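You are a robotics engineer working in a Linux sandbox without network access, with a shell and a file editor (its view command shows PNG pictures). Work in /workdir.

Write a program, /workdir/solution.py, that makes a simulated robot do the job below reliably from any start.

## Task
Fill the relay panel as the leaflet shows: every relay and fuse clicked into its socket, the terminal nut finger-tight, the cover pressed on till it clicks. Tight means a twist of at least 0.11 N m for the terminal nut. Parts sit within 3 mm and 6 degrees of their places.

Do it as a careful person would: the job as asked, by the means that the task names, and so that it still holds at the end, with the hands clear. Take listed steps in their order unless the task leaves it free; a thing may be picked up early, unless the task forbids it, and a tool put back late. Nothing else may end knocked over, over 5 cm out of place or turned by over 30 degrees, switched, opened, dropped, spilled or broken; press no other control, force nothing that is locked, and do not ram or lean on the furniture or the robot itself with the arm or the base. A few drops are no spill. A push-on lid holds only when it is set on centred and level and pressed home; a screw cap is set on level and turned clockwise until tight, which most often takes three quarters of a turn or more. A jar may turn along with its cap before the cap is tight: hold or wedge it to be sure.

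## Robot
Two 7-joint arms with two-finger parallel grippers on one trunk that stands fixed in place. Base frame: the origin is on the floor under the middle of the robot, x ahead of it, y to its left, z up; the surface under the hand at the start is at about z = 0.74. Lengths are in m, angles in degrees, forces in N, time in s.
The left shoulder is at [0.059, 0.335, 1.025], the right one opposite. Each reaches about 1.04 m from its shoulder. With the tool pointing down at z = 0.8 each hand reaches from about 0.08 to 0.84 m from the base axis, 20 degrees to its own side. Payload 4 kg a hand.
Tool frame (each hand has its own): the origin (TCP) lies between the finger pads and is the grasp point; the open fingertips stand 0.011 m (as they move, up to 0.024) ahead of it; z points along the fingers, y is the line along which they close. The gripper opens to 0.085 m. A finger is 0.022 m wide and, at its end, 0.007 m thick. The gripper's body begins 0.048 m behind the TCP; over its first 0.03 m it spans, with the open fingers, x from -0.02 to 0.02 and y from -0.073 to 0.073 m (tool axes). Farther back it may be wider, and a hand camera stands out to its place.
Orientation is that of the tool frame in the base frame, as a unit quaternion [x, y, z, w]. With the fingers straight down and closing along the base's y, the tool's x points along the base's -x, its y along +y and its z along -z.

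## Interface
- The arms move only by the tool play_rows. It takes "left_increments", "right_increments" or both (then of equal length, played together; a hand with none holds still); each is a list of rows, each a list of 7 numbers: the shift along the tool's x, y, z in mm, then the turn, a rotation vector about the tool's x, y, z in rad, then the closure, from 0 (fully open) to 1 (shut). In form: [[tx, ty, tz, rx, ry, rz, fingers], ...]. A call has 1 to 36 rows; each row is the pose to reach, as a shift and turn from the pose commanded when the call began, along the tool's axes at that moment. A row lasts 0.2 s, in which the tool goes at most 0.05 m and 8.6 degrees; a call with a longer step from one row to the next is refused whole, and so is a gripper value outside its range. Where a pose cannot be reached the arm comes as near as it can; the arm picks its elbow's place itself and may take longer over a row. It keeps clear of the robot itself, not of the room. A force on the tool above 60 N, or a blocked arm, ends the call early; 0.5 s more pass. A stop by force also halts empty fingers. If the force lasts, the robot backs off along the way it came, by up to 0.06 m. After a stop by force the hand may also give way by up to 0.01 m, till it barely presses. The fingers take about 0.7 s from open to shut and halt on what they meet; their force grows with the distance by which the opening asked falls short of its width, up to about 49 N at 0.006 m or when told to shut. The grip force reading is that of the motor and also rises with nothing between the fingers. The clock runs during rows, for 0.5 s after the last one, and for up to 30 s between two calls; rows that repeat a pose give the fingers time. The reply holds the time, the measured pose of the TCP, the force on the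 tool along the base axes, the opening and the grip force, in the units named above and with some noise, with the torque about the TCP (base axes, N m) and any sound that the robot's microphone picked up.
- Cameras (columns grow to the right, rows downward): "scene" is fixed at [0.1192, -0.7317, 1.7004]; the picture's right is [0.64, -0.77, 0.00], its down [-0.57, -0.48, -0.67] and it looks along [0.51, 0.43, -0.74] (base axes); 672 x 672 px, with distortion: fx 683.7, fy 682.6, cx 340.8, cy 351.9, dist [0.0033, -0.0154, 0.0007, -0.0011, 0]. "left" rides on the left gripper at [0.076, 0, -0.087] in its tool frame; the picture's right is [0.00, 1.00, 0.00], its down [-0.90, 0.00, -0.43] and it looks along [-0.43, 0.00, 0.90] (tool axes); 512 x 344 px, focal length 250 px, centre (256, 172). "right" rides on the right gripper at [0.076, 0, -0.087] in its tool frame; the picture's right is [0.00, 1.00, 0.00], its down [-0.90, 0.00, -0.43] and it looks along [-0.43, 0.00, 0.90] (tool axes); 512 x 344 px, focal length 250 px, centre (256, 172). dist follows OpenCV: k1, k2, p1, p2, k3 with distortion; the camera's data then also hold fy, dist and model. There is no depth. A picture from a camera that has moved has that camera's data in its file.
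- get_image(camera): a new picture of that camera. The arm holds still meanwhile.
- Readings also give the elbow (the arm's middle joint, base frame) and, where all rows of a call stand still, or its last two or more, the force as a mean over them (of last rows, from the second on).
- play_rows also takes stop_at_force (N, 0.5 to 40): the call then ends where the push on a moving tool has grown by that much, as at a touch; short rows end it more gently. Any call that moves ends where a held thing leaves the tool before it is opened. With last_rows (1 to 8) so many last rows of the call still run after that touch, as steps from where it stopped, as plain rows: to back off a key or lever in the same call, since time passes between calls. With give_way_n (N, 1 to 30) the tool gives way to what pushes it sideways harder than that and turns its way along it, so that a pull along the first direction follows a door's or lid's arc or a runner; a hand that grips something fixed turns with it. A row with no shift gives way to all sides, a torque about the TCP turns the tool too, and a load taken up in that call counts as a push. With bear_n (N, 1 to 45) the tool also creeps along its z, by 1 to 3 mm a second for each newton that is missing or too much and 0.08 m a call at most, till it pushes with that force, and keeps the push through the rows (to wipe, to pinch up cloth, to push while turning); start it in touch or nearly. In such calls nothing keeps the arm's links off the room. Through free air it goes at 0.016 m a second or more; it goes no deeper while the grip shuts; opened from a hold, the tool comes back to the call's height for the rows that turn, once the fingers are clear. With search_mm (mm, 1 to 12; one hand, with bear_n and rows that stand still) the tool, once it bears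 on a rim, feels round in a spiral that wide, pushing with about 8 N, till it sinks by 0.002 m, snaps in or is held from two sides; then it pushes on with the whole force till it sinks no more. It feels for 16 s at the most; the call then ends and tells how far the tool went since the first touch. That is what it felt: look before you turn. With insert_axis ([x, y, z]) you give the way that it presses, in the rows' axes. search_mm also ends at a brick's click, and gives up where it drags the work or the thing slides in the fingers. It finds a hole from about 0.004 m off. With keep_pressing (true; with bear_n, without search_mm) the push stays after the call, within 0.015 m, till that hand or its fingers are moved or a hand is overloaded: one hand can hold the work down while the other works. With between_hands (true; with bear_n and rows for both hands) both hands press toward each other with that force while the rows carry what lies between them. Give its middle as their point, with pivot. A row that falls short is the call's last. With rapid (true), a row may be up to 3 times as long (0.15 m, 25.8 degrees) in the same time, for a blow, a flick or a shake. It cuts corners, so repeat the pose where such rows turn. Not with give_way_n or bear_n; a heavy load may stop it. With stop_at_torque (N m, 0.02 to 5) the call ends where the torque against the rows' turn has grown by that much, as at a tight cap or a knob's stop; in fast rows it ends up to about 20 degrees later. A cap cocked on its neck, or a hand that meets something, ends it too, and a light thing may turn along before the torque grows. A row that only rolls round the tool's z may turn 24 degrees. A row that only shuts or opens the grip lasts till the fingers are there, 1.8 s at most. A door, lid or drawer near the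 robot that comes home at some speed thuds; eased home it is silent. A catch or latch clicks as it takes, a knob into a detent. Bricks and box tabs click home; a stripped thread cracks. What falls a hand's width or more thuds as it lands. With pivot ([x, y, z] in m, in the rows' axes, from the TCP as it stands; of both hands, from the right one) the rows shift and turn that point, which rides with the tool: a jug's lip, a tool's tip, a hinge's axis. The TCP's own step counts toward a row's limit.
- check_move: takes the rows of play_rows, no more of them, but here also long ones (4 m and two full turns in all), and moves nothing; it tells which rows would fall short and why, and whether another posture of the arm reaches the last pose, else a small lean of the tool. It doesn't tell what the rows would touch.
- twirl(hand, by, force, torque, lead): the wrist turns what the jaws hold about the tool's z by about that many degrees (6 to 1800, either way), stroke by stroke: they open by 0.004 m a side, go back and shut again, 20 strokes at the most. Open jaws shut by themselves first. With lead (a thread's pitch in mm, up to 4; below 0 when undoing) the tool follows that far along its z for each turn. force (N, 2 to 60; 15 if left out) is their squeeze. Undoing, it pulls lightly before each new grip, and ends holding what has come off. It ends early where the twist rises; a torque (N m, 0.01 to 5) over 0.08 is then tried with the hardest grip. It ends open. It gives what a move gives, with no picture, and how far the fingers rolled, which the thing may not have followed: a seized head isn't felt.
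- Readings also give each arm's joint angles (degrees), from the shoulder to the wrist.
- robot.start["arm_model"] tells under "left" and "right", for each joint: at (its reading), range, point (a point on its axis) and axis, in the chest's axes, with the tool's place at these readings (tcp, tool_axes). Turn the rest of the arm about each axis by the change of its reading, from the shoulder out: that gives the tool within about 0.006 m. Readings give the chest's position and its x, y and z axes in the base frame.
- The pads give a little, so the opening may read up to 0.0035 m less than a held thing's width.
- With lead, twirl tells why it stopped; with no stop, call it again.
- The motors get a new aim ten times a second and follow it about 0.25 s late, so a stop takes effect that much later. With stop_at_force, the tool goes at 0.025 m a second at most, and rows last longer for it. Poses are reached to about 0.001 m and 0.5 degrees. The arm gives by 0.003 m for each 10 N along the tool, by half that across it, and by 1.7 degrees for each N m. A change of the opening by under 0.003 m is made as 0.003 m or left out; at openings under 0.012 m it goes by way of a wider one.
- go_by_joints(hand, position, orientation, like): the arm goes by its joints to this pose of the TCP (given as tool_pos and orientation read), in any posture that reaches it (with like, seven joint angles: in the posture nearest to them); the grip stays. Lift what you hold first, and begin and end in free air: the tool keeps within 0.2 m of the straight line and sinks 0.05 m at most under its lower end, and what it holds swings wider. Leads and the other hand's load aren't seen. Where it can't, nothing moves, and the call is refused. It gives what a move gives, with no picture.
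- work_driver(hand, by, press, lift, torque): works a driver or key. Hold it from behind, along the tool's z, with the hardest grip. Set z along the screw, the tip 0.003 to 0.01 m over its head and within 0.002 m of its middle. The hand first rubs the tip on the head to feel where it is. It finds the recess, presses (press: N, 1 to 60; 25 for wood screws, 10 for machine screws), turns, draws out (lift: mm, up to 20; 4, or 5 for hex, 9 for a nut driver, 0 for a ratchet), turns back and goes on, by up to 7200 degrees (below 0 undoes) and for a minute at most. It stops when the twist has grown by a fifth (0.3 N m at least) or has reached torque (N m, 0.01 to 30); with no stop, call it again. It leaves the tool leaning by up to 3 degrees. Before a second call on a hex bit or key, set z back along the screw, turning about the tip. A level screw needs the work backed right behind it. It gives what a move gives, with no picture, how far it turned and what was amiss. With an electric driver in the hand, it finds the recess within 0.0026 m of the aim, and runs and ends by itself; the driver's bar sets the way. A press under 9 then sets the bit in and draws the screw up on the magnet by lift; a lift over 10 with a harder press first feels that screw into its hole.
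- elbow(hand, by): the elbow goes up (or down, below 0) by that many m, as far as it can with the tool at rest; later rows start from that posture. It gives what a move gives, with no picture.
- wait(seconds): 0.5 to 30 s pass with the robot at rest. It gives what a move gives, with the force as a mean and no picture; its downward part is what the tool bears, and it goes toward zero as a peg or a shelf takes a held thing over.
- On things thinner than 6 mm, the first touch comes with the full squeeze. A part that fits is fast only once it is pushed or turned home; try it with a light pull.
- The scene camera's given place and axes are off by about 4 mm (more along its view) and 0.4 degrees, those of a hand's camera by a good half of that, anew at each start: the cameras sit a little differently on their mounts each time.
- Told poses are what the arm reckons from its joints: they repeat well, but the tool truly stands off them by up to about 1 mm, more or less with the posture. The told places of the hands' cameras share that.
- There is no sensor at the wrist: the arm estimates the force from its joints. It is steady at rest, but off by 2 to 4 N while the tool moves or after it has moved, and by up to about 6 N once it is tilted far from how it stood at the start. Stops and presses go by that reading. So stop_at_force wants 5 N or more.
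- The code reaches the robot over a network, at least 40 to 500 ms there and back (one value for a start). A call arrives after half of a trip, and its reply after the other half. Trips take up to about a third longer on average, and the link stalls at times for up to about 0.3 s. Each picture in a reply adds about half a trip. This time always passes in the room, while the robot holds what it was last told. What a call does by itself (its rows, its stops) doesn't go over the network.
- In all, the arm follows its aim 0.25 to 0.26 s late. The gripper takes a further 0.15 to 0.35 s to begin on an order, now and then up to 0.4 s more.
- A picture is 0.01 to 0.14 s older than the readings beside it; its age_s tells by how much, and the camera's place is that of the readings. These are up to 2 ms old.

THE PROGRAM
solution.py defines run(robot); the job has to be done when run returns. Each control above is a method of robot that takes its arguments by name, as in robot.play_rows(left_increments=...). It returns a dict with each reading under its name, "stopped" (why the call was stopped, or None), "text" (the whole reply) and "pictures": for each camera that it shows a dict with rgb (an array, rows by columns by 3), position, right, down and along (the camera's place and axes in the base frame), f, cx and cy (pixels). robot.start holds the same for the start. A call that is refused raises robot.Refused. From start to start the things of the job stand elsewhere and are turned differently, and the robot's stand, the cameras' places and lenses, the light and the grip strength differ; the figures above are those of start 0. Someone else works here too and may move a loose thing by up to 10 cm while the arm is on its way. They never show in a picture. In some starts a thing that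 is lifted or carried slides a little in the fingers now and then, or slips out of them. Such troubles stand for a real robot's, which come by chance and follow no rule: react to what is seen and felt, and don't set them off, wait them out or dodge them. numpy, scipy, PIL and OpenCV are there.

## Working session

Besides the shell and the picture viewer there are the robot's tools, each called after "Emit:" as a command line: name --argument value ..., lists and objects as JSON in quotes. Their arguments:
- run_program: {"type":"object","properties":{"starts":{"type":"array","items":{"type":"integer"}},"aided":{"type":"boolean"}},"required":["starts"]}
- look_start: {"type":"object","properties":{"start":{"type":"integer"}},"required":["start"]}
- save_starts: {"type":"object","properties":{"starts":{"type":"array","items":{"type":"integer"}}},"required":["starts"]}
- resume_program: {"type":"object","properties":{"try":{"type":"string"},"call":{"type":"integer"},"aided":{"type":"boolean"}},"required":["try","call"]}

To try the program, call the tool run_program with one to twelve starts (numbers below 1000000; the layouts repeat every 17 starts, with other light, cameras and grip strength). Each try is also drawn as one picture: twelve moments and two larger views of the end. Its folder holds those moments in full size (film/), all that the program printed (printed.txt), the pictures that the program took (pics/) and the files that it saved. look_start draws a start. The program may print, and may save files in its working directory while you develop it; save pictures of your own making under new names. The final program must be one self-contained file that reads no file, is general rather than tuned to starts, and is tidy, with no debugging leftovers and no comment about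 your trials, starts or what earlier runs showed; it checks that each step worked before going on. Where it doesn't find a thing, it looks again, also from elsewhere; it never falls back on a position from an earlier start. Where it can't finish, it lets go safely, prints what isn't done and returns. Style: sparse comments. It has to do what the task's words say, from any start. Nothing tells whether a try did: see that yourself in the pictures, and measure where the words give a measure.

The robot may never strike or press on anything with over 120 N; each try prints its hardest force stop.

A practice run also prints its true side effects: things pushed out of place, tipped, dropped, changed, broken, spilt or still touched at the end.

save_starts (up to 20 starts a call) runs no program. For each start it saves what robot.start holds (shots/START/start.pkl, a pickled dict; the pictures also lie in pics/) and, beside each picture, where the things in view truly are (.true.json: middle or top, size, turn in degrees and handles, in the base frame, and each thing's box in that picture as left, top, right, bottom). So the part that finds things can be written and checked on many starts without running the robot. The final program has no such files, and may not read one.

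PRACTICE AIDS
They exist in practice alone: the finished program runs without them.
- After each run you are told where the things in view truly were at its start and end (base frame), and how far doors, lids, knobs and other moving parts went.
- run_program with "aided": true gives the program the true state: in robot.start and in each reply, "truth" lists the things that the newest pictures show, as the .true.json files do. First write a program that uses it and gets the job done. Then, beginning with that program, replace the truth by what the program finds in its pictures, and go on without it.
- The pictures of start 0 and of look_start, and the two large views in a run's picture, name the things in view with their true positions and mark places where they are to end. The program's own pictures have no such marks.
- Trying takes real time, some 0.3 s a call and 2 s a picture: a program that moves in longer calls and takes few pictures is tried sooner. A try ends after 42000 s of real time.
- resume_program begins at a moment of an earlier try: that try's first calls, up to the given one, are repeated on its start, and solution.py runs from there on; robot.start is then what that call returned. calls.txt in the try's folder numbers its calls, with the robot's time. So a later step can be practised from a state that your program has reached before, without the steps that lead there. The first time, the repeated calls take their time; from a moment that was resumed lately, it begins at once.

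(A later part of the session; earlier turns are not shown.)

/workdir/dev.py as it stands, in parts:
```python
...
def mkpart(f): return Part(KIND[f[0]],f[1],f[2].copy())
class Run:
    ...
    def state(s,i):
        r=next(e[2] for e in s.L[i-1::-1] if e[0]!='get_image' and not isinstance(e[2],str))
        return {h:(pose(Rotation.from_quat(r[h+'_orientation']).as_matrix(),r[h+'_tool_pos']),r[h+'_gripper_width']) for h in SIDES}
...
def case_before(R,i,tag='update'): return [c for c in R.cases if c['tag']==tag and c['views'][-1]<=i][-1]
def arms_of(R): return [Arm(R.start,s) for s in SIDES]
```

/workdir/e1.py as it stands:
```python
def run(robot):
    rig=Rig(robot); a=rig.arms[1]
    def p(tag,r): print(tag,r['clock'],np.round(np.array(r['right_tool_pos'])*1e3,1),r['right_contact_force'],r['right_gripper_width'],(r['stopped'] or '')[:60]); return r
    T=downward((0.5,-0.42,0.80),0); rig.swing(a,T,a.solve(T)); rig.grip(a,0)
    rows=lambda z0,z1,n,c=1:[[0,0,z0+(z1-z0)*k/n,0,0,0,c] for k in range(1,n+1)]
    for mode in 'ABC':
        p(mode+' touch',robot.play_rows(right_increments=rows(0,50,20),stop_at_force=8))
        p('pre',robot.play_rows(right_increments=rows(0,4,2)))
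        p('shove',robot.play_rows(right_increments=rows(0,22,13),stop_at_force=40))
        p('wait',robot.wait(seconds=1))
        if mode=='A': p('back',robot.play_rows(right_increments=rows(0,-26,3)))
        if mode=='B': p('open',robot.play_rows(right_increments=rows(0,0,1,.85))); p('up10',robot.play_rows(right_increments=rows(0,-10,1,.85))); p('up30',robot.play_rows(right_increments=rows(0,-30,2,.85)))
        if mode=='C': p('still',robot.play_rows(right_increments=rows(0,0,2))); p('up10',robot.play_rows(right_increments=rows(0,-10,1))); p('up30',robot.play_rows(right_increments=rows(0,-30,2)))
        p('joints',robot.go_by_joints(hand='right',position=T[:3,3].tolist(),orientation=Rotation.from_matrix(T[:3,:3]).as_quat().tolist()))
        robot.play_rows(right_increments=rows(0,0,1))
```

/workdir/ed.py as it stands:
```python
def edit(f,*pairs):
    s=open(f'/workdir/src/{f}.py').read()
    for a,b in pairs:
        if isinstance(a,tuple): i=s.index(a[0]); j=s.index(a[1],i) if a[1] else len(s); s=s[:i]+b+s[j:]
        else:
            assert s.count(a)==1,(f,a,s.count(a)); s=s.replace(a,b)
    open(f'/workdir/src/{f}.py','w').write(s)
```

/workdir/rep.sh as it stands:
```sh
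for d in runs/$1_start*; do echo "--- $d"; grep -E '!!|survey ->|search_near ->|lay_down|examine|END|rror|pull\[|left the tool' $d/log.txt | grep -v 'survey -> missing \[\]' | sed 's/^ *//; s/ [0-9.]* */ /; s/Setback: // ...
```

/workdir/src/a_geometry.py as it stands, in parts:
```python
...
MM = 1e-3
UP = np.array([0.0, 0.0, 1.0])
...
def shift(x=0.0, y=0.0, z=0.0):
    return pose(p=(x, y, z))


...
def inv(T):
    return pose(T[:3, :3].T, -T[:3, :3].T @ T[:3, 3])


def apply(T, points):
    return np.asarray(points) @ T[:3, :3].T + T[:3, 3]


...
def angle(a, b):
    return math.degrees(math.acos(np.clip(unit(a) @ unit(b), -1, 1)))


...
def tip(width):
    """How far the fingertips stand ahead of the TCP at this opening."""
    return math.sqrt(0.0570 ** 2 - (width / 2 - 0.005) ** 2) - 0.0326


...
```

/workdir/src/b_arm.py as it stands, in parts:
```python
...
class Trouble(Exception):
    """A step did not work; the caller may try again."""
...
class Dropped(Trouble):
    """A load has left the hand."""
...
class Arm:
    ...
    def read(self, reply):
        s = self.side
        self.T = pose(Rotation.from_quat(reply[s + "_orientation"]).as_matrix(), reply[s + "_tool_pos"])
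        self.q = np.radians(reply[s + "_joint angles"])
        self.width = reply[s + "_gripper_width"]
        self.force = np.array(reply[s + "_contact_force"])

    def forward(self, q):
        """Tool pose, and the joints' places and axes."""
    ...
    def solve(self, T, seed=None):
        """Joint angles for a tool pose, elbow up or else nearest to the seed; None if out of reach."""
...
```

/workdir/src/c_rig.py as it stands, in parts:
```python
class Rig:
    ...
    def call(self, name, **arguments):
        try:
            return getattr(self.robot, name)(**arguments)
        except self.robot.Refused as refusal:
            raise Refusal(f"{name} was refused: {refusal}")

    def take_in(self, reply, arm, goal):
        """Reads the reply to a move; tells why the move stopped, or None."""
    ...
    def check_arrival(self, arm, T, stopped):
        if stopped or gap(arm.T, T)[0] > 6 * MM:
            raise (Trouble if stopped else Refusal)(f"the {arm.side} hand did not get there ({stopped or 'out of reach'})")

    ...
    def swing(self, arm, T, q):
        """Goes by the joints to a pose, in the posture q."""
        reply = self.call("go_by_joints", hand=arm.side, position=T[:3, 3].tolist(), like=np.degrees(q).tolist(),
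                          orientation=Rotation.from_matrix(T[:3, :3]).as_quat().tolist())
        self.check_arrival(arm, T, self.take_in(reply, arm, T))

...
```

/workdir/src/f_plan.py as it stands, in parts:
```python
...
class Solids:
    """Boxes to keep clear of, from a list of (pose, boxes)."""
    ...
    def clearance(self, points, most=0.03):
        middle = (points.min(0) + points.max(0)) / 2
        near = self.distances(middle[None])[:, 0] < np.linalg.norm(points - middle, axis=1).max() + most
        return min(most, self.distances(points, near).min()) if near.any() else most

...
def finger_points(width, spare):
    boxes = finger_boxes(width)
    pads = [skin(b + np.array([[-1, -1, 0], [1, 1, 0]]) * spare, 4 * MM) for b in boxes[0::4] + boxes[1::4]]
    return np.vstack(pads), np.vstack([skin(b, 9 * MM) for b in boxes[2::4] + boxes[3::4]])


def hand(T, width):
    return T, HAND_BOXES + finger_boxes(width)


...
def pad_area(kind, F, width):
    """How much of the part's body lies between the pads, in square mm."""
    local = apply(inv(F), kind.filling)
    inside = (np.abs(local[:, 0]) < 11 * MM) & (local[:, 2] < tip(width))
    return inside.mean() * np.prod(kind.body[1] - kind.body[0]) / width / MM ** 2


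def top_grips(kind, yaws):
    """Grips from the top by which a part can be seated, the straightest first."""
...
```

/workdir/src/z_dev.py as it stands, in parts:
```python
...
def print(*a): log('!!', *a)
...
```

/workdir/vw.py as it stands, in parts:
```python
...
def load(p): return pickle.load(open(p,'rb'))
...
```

```bash
cd /workdir; cat > t.py <<'E'
from dev import *
for name,i in (('013_start13',104),('013_start15',151),('013_start9',66)):
    R=Run(name); c=case_before(R,i,'load'); arms=arms_of(R); giver,taker=arms
    p0,p1=mkpart(c['before']),mkpart(c['after']); G=R.state(c['views'][0])['left'][0]
    print(name,'before',p0.at*1e3,angle(p0.T[:3,2],-UP),'after',p1.at*1e3,angle(p1.T[:3,2],-UP), 'top',p0.T[:3,2],p1.T[:3,2])
    part=replace(p1,T=G@p1.T); closing=(inv(part.T)@G)[:3,1]; yaws=(0,180) if abs(closing[0])>abs(closing[1]) else (90,270)
    other=Solids([hand(G,c['span'])])
    for g in list(top_grips(part.kind,yaws))[:2]:
        for sh in (0,3,6):
            T=part.T@g.F@shift(z=-sh*MM); o=[]
            for w in (g.width+.016,g.width+.010,g.width):
                pads,links=finger_points(round(w,3),0.); o.append([round(other.clearance(apply(T,P))*1e3,1) for P in (pads,links,HAND_POINTS)])
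            q=taker.solve(T); print('  ',sh,o,None if q is None else np.degrees(q).round())
E
OMP_NUM_THREADS=1 python t.py
```

```text
013_start13 before [-4.825  0.    18.083] 90.20326092223503 after [-5.025  0.    18.155] 85.00551989161475 top [-1.     0.     0.004] [-0.996  0.    -0.087]
   0 [[np.float64(2.4), np.float64(18.0), np.float64(19.7)], [np.float64(3.1), np.float64(17.4), np.float64(19.7)], [np.float64(3.1), np.float64(17.4), np.float64(19.7)]] [ -4.  32. -30. 117. -50.  29.  23.]
   3 [[np.float64(2.5), np.float64(20.9), np.float64(21.3)], [np.float64(3.1), np.float64(20.4), np.float64(21.3)], [np.float64(3.1), np.float64(20.3), np.float64(21.3)]] [ -4.  32. -30. 117. -50.  30.  23.]
   6 [[np.float64(2.5), np.float64(23.9), np.float64(23.2)], [np.float64(3.1), np.float64(23.4), np.float64(23.2)], [np.float64(3.1), np.float64(23.1), np.float64(23.2)]] [ -5.  31. -30. 117. -49.  30.  23.]
   0 [[np.float64(2.4), np.float64(18.0), np.float64(19.7)], [np.float64(3.1), np.float64(17.4), np.float64(19.7)], [np.float64(3.1), np.float64(17.4), np.float64(19.7)]] [  -4.   32.  -30.  117.  -50.   29. -157.]
   3 [[np.float64(2.5), np.float64(20.9), np.float64(21.3)], [np.float64(3.1), np.float64(20.4), np.float64(21.3)], [np.float64(3.1), np.float64(20.3), np.float64(21.3)]] [  -4.   32.  -30.  117.  -50.   30. -157.]
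   6 [[np.float64(2.5), np.float64(23.9), np.float64(23.2)], [np.float64(3.1), np.float64(23.4), np.float64(23.2)], [np.float64(3.1), np.float64(23.1), np.float64(23.2)]] [  -5.   31.  -30.  117.  -49.   30. -157.]
013_start15 before [-4.915  0.    17.638] 90.20666139677276 after [-4.134  0.    16.967] 86.42828891055464 top [-1.     0.     0.004] [-0.998  0.    -0.062]
   0 [[np.float64(2.3), np.float64(18.1), np.float64(20.6)], [np.float64(3.1), np.float64(17.4), np.float64(20.6)], [np.float64(3.1), np.float64(17.2), np.float64(20.6)]] [ -5.  32. -30. 117. -52.  30.  26.]
   3 [[np.float64(2.3), np.float64(21.1), np.float64(22.4)], [np.float64(3.1), np.float64(20.4), np.float64(22.4)], [np.float64(3.1), np.float64(20.1), np.float64(22.4)]] [ -5.  32. -30. 117. -52.  30.  25.]
   6 [[np.float64(2.3), np.float64(24.1), np.float64(24.3)], [np.float64(3.1), np.float64(23.4), np.float64(24.3)], [np.float64(3.1), np.float64(23.0), np.float64(24.3)]] [ -5.  32. -30. 117. -51.  30.  25.]
   0 [[np.float64(2.3), np.float64(18.1), np.float64(20.6)], [np.float64(3.1), np.float64(17.4), np.float64(20.6)], [np.float64(3.1), np.float64(17.2), np.float64(20.6)]] [  -5.   32.  -30.  117.  -52.   30. -154.]
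   3 [[np.float64(2.3), np.float64(21.1), np.float64(22.4)], [np.float64(3.1), np.float64(20.4), np.float64(22.4)], [np.float64(3.1), np.float64(20.1), np.float64(22.4)]] [  -5.   32.  -30.  117.  -52.   30. -155.]
   6 [[np.float64(2.3), np.float64(24.1), np.float64(24.3)], [np.float64(3.1), np.float64(23.4), np.float64(24.3)], [np.float64(3.1), np.float64(23.0), np.float64(24.3)]] [  -5.   32.  -30.  117.  -51.   30. -155.]
013_start9 before [-4.927  0.    17.366] 90.07489026622488 after [-6.045  0.    17.799] 85.69073398205849 top [-1.    -0.     0.001] [-0.997 -0.    -0.075]
   0 [[np.float64(2.3), np.float64(19.5), np.float64(21.2)], [np.float64(3.0), np.float64(18.8), np.float64(21.2)], [np.float64(3.0), np.float64(18.8), np.float64(21.2)]] [ -5.  32. -30. 117. -51.  30.  25.]
   3 [[np.float64(2.3), np.float64(22.5), np.float64(22.9)], [np.float64(3.0), np.float64(21.8), np.float64(22.9)], [np.float64(3.0), np.float64(21.6), np.float64(22.9)]] [ -5.  32. -30. 117. -51.  30.  24.]
   6 [[np.float64(2.3), np.float64(25.5), np.float64(25.0)], [np.float64(3.0), np.float64(24.8), np.float64(25.0)], [np.float64(3.0), np.float64(24.5), np.float64(25.0)]] [ -5.  32. -30. 116. -50.  31.  24.]
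   0 [[np.float64(2.3), np.float64(19.5), np.float64(21.2)], [np.float64(3.0), np.float64(18.8), np.float64(21.2)], [np.float64(3.0), np.float64(18.8), np.float64(21.2)]] [  -5.   32.  -30.  117.  -51.   30. -155.]
   3 [[np.float64(2.3), np.float64(22.5), np.float64(22.9)], [np.float64(3.0), np.float64(21.8), np.float64(22.9)], [np.float64(3.0), np.float64(21.6), np.float64(22.9)]] [  -5.   32.  -30.  117.  -51.   30. -156.]
   6 [[np.float64(2.3), np.float64(25.5), np.float64(25.0)], [np.float64(3.0), np.float64(24.8), np.float64(25.0)], [np.float64(3.0), np.float64(24.5), np.float64(25.0)]] [  -5.   32.  -30.  116.  -50.   31. -156.]
```

```bash
cd /workdir && cat > t.py <<'E'
from dev import *
import re
print(np.degrees(arms_of(Run('013_start4'))[0].limits).round().tolist())
for d in sorted(glob.glob('runs/013_*')):
    R=Run(d[5:]); lines=open(d+'/log.txt').read().splitlines()
    for k,l in enumerate(lines):
        m=re.search(r'^ *(\d+).*did not get the (.*) \(op',l)
        if not m: continue
        pl=next(x for x in lines[k::-1] if 'plan -> '+m[2] in x); i=int(pl.split()[0]); h='left' if ' left ' in pl else 'right'
        j=next(j for j in range(i,i+20) if R.L[j][0]=='play_rows' and R.L[j][1].get(h+'_increments',[[0]])[-1][-1]==1.0 and len(R.L[j][1][h+'_increments'])==1)
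        T=R.state(j)[h][0]; c=case_before(R,i); p=min((mkpart(f) for f in c['after']),key=lambda p:np.linalg.norm(p.at-T[:3,3]))
        F=inv(p.T)@T; w=float(re.search(r' w(\d+)',pl)[1])*MM
        tr=lambda j:[(t['centre'],t['yaw']) for t in R.L[j][2].get('truth') or [] if p.colour in t['name'] and p.kind.name in t['name'] and np.linalg.norm(np.subtract(t['centre'],p.at))<.13]
        print(d[9:],j,pl[pl.index('plan')+8:][:12],pl[pl.index(h):],'area %.0f'%pad_area(p.kind,F,w),'in tool',((apply(inv(T),p.at))*1e3).round(1),'tip %.1f'%(tip(w)*1e3),tr(i-1),tr(j-1),tr(j))
E
OMP_NUM_THREADS=1 python t.py
```

```text
[[-171.0, 171.0], [-122.0, 122.0], [-171.0, 171.0], [16.0, 141.0], [-171.0, 171.0], [-113.0, 113.0], [-171.0, 171.0]]
start10 612 blue fuse at right pass c1.3 w29 o45 lean3 area 128 in tool [-4.8  0.4 20.5] tip 23.6 [([0.405, -0.166, 0.744], -47.0)] [([0.405, -0.223, 0.744], -49.0)] [([0.405, -0.223, 0.744], -49.0)]
start11 413 green fuse a left pass c1.6 w29 o45 lean5 area 110 in tool [-4.9  0.5 22. ] tip 23.6 [([0.537, 0.532, 0.744], -49.0), ([0.547, 0.474, 0.744], 85.0)] [([0.596, 0.526, 0.744], -45.0), ([0.547, 0.474, 0.744], 85.0)] [([0.596, 0.526, 0.744], -45.0), ([0.547, 0.474, 0.744], 85.0)]
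start12 451 green fuse a left pass c2.6 w29 o45 lean15 area 78 in tool [-0.1  0.1 24.5] tip 23.6 [([0.448, -0.207, 0.744], 36.0)] [([0.448, -0.207, 0.744], 36.0)] [([0.436, -0.223, 0.744], 48.0)]
start14 137 purple relay left pass c1.1 w28 o44 lean12 area 371 in tool [-4.8  0.  18.6] tip 23.7 [([0.802, 0.206, 0.754], 109.0)] [([0.76, 0.253, 0.754], 106.0)] [([0.76, 0.253, 0.754], 106.0)]
start15 220 black relay  left move c8.0 w28 o44 lean1 area 320 in tool [ 0.2  0.4 22.3] tip 23.7 [([0.761, 0.248, 0.758], -18.0)] [([0.761, 0.248, 0.758], -18.0)] [([0.761, 0.249, 0.759], -8.0)]
start16 150 purple relay left pass c0.7 w28 o44 lean1 area 357 in tool [-5.  -0.2 17.8] tip 23.7 [([0.404, 0.076, 0.754], 104.0)] [([0.428, 0.135, 0.754], 105.0)] [([0.428, 0.135, 0.754], 105.0)]
start16 849 yellow fuse  left pass c4.1 w29 o39 lean6 area 45 in tool [-5.3 -0.1 25.1] tip 23.6 [([0.662, -0.05, 0.788], 90.0), ([0.657, 0.063, 0.747], 148.0)] [([0.662, -0.05, 0.788], 90.0), ([0.657, 0.063, 0.747], 148.0)] [([0.662, -0.05, 0.788], 90.0), ([0.685, 0.059, 0.744], 166.0)]
start4 697 red fuse at  right pass c5.7 w29 o45 lean4 area 50 in tool [-5.4 -0.2 24.9] tip 23.6 [([0.749, -0.217, 0.744], 178.0)] [([0.749, -0.217, 0.744], 178.0)] [([0.752, -0.217, 0.744], 178.0)]
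start4 717 red fuse at  right pass c7.7 w29 o39 lean3 area 55 in tool [-5.9 -0.  24.4] tip 23.6 [([0.741, -0.217, 0.744], 179.0)] [([0.741, -0.217, 0.744], 179.0)] [([0.746, -0.217, 0.744], 179.0)]
```

```bash
cd /workdir && cat > t.py <<'E'
from dev import *
import re
rows=[]
for d in sorted(glob.glob('runs/013_*')+glob.glob('runs/009_*')):
    R=Run(d[5:]); lines=open(d+'/log.txt').read().splitlines()
    for k,l in enumerate(lines):
        m=re.search(r'^ *(\d+) +[\d.]+ +plan -> (\w+ fuse).* (left|right) (pass|move) c([\d.]+) w(\d+) o(\d+) lean(\d+)',l)
        if not m or not l[12:].startswith('  '): continue
        i,h=int(m[1]),m[3]
        js=[j for j in range(i,min(i+9,len(R.L))) if R.L[j][0]=='play_rows' and not isinstance(R.L[j][2],str) and R.L[j][1].get(h+'_increments',[[0]])[-1][-1]==1.0 and len(R.L[j][1][h+'_increments'])==1]
        if not js or any(R.L[j][0]=='get_image' for j in range(i,js[0])): continue
        j=js[0]; T=R.state(j)[h][0]; c=case_before(R,i); p=min((mkpart(f) for f in c['after']),key=lambda p:np.linalg.norm(p.at-T[:3,3])); F=inv(p.T)@T; w=int(m[6])*MM
        loc=apply(inv(F),FUSE.filling); ins=np.abs(loc[:,0])<.011
        rows.append((pad_area(FUSE,F,w),(tip(w)-loc[ins,2].min())*1e3+.45,int(m[8]),w*1e3,float(m[5]),R.L[j][2][h+'_gripper_width']*1e3,(T[2,3]-.74-tip(w))*1e3,p.at[2]))
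rows=np.array(rows); rows=rows[np.argsort(rows[:,0])]; print(len(rows),np.percentile(rows[:,0],[25,50,75])); np.set_printoptions(precision=1); print(rows[rows[:,0]<100][:,:7])
E
OMP_NUM_THREADS=1 python t.py
```

```text
206 [ 94.632 110.404 126.176]
[[29.4  3.1 28.  29.   5.7 28.9 11.1]
 [35.5  5.6 32.  29.   5.  28.9  4.9]
 [37.5  5.6 31.  29.   5.  29.2  5.3]
 [41.6  5.3 23.  29.   3.6 28.8  5. ]
 [44.8  4.9  6.  29.   4.1  0.   9. ]
 [46.7  5.   4.  29.   4.  28.8 10.3]
 [49.9  3.1  4.  29.   5.7  0.   5.3]
 [50.3  5.4 17.  29.   7.3 29.2  5.1]
 [55.2  5.7 18.  29.   7.4 29.5  4.7]
 [55.2  3.7  3.  29.   7.7  0.   5. ]
 [55.8  4.3 15.  29.   3.  29.1  4.8]
 [56.4  7.1 27.  29.   7.9 29.2  4.1]
 [67.   7.9 20.  29.   7.9 29.3  9.4]
 [73.3  5.2 12.  29.   2.3 29.2  4.2]
 [77.7  5.2 15.  29.   2.6  0.   5.6]
 [78.5  6.8  3.  29.   7.  29.6  9.8]
 [78.9  4.4  3.  29.   2.5 29.2 11.2]
 [78.9  4.8  2.  29.   1.4 28.8  3.6]
 [79.1  6.3  5.  29.   2.  29.3  8.4]
 [79.8  6.2 11.  29.   1.9 28.9  2.7]
 [80.8  6.2 13.  29.   2.1 28.8  3. ]
 [82.   6.1  9.  29.   4.8 29.2  2.6]
 [82.2  4.9  3.  29.   1.8 29.6  3.7]
 [82.6  5.4 11.  29.   2.1 29.2  4. ]
 [82.8  5.7  2.  29.   1.6 28.9  2.8]
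 [82.8  5.5 19.  29.   2.4 29.2 18.6]
 [83.2  5.5 13.  29.   2.3 29.3  3.9]
 [84.8  6.1  9.  29.   2.  28.8  3.8]
 [85.   6.3  6.  29.   1.5 29.1  3.5]
 [85.4  6.1  9.  29.   3.1 29.2  7.7]
 [86.2  7.1 18.  29.   6.8 29.2  3.9]
 [86.7  6.2  5.  29.   1.7 29.3  3.6]
 [87.9  6.3  9.  29.   6.5 28.8  3.4]
 [88.1  6.4  6.  29.   1.7 29.2  3.8]
 [92.7  6.8 10.  29.   2.  29.1  3.3]
 [92.7  6.6  7.  29.   1.7 29.2  3.2]
 [93.6  4.9  4.  29.   1.6 28.9  3.5]
 [94.  10.9  7.  29.   7.  29.7 11.3]
 [94.6  5.1  4.  29.   1.5 28.7  3.5]
 [94.6  5.7  6.  29.   1.6 28.8  2.5]
 [94.6  5.3 19.  29.   2.1 29.   8.3]
 [94.6  6.5  4.  29.   3.8 28.7 10.8]
 [94.6  5.8  1.  29.   1.4 28.7  2.3]
 [94.6  5.5  1.  29.   1.5 28.7  2.8]
 [94.6  6.  12.  29.   2.3 29.2  3.4]
 [94.6  5.7  3.  29.   1.7 28.8  3. ]
 [94.6  5.4  5.  29.   1.5 29.3  3.5]
 [94.6  5.6  5.  29.   1.6 28.9  2.9]
 [94.6  5.3  2.  29.   1.8 28.9  3.4]
 [94.6  5.5  5.  29.   1.7 29.2  3. ]
 [94.6  5.5  3.  29.   1.4 29.1  2.9]
 [94.6  5.6  1.  29.   2.6 29.1  2.8]
 [94.6  5.6  5.  29.   2.9 28.9  2.6]
 [94.6  5.4  3.  29.   1.8 28.7  2.7]
 [94.6  5.6  3.  29.   1.5 28.8  2.8]
 [94.6  5.4  4.  29.   1.5 28.8  3. ]
 [94.6  5.4  4.  29.   3.3 28.8  2.9]
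 [94.6  5.5  2.  29.   1.8 28.8  2.1]
 [94.6  5.3  0.  29.   1.5 28.9  2.6]
 [94.6  5.7  2.  29.   1.5 28.9  2.8]
 [94.6  5.7  2.  29.   1.6 28.9  2.7]
 [94.6  5.6  2.  29.   1.4 28.8  2.7]
 [94.6  5.3  4.  29.   1.6 28.8  3.4]
 [94.6  5.3  3.  29.   1.5 28.8  3.2]
 [94.6  5.4  2.  29.   1.4 28.7  2.6]
 [94.6  5.5  6.  29.   1.6 28.8  3.1]
 [94.6  5.4  1.  29.   1.6 28.7  2.7]
 [94.6  5.1  2.  29.   1.4 28.9  3.1]
 [95.2 10.4 10.  29.   8.5 29.4  7.9]
 [95.2  6.8  9.  29.   2.  28.8  3.1]
 [96.   6.2 10.  29.   2.3 29.2  3.3]
 [96.2  6.8  9.  29.   2.  29.1  2.8]
 [96.6  5.9  3.  29.   1.8 28.8  2. ]
 [96.6  6.3  2.  29.   1.5 28.9  2. ]
 [96.6  6.   1.  29.   1.6 28.8  2.4]
 [96.6  6.1  4.  29.   1.6 29.   2.2]
 [96.8  6.8  7.  29.   2.4 29.2  3.2]
 [97.   5.9  4.  33.   9.9  0.   2.6]
 [97.   5.9  1.  33.   7.9 21.6  2.5]
 [97.8  5.8  4.  29.   1.5 28.8  3. ]
 [98.6  6.8  9.  29.   2.  28.8  2.8]
 [99.4  5.8  6.  29.   3.3 28.8  2.7]]
```

```bash
cd /workdir; cp -r src src_bak3; cat > t.py <<'E'
from dev import *
ims=[]
for n in (7,8,12,13):
    P=sorted(glob.glob(f'runs/013_start{n}/pics/*.png'),key=lambda f:int(f.split('/')[-1].split('_')[0])); ims.append(cv2.imread(P[-1]))
cv2.imwrite('o.png',np.vstack([np.hstack(ims[:2]),np.hstack(ims[2:])]))
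E
OMP_NUM_THREADS=1 python t.py
```

```text
(no output)
```

View /workdir/o.png

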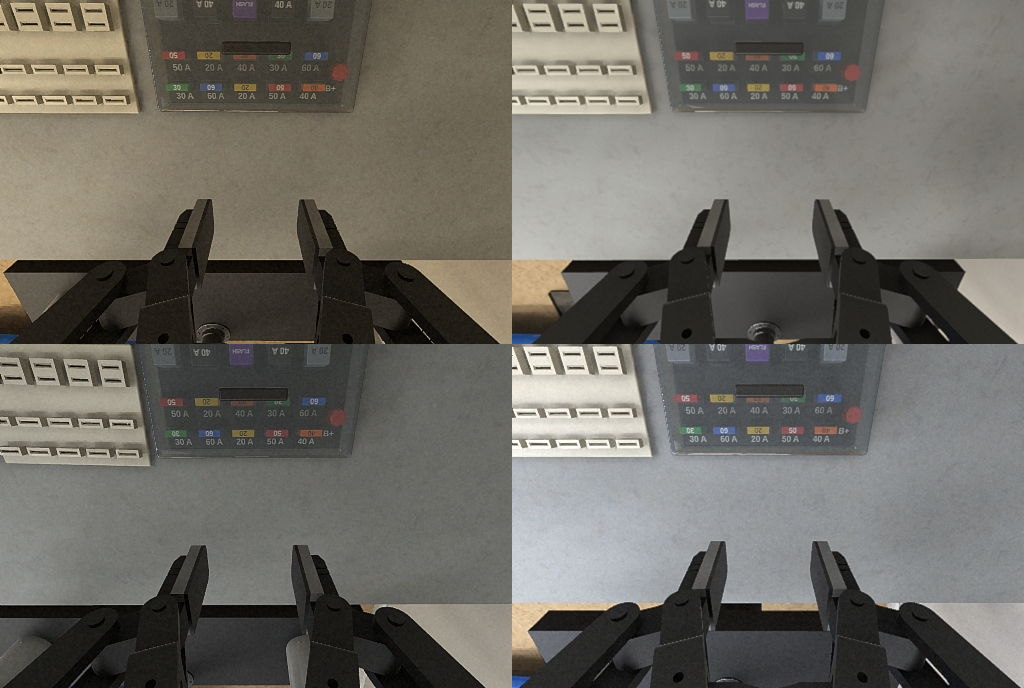

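```bash
cd /workdir && cat ed.py | head -20 && cat > t.py <<'E'
from ed import edit
edit('c_rig',
('self.lost_at = None','self.lost = None'),
('''                name, each.load, self.lost_at = each.load.name, None, each.T[:3, 3]
                raise Dropped(f"the {name} slipped out of the {each.side} hand")''',
'''                self.lost, each.load = replace(each.load, T=each.T @ each.load.T), None
                raise Trouble(f"the {self.lost.name} slipped out of the {each.side} hand")'''),
('shift(z=-0.026) @ arm.aim, 1.8','shift(z=-0.05) @ arm.aim, 1.8'),
(('    def swing(','    @contextmanager'),'''    def swing(self, arm, T, q, splits=2):
        """Goes by the joints to a pose, in the posture q; a swing that is refused is tried in halves."""
        try:
            reply = self.call("go_by_joints", hand=arm.side, position=T[:3, 3].tolist(), like=np.degrees(q).tolist(),
                              orientation=Rotation.from_matrix(T[:3, :3]).as_quat().tolist())
        except Refusal:
            if not splits:
                raise
            half = (arm.q + q) / 2
            self.swing(arm, arm.forward(half)[0], half, splits - 1)
            self.swing(arm, T, q, splits - 1)
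        else:
            self.check_arrival(arm, T, self.take_in(reply, arm, T))

'''))
edit('b_arm',('''class Dropped(Trouble):
    """A load has left the hand."""


''',''))
E
python t.py; grep -n "Dropped" src/*.py; sed -n '/def swing/,/def visiting/p' src/c_rig.py | tail -6
```

```text
def edit(f,*pairs):
    s=open(f'/workdir/src/{f}.py').read()
    for a,b in pairs:
        if isinstance(a,tuple): i=s.index(a[0]); j=s.index(a[1],i) if a[1] else len(s); s=s[:i]+b+s[j:]
        else:
            assert s.count(a)==1,(f,a,s.count(a)); s=s.replace(a,b)
    open(f'/workdir/src/{f}.py','w').write(s)
            self.swing(arm, T, q, splits - 1)
        else:
            self.check_arrival(arm, T, self.take_in(reply, arm, T))

    @contextmanager
    def visiting(self, arm, opening=None):
```

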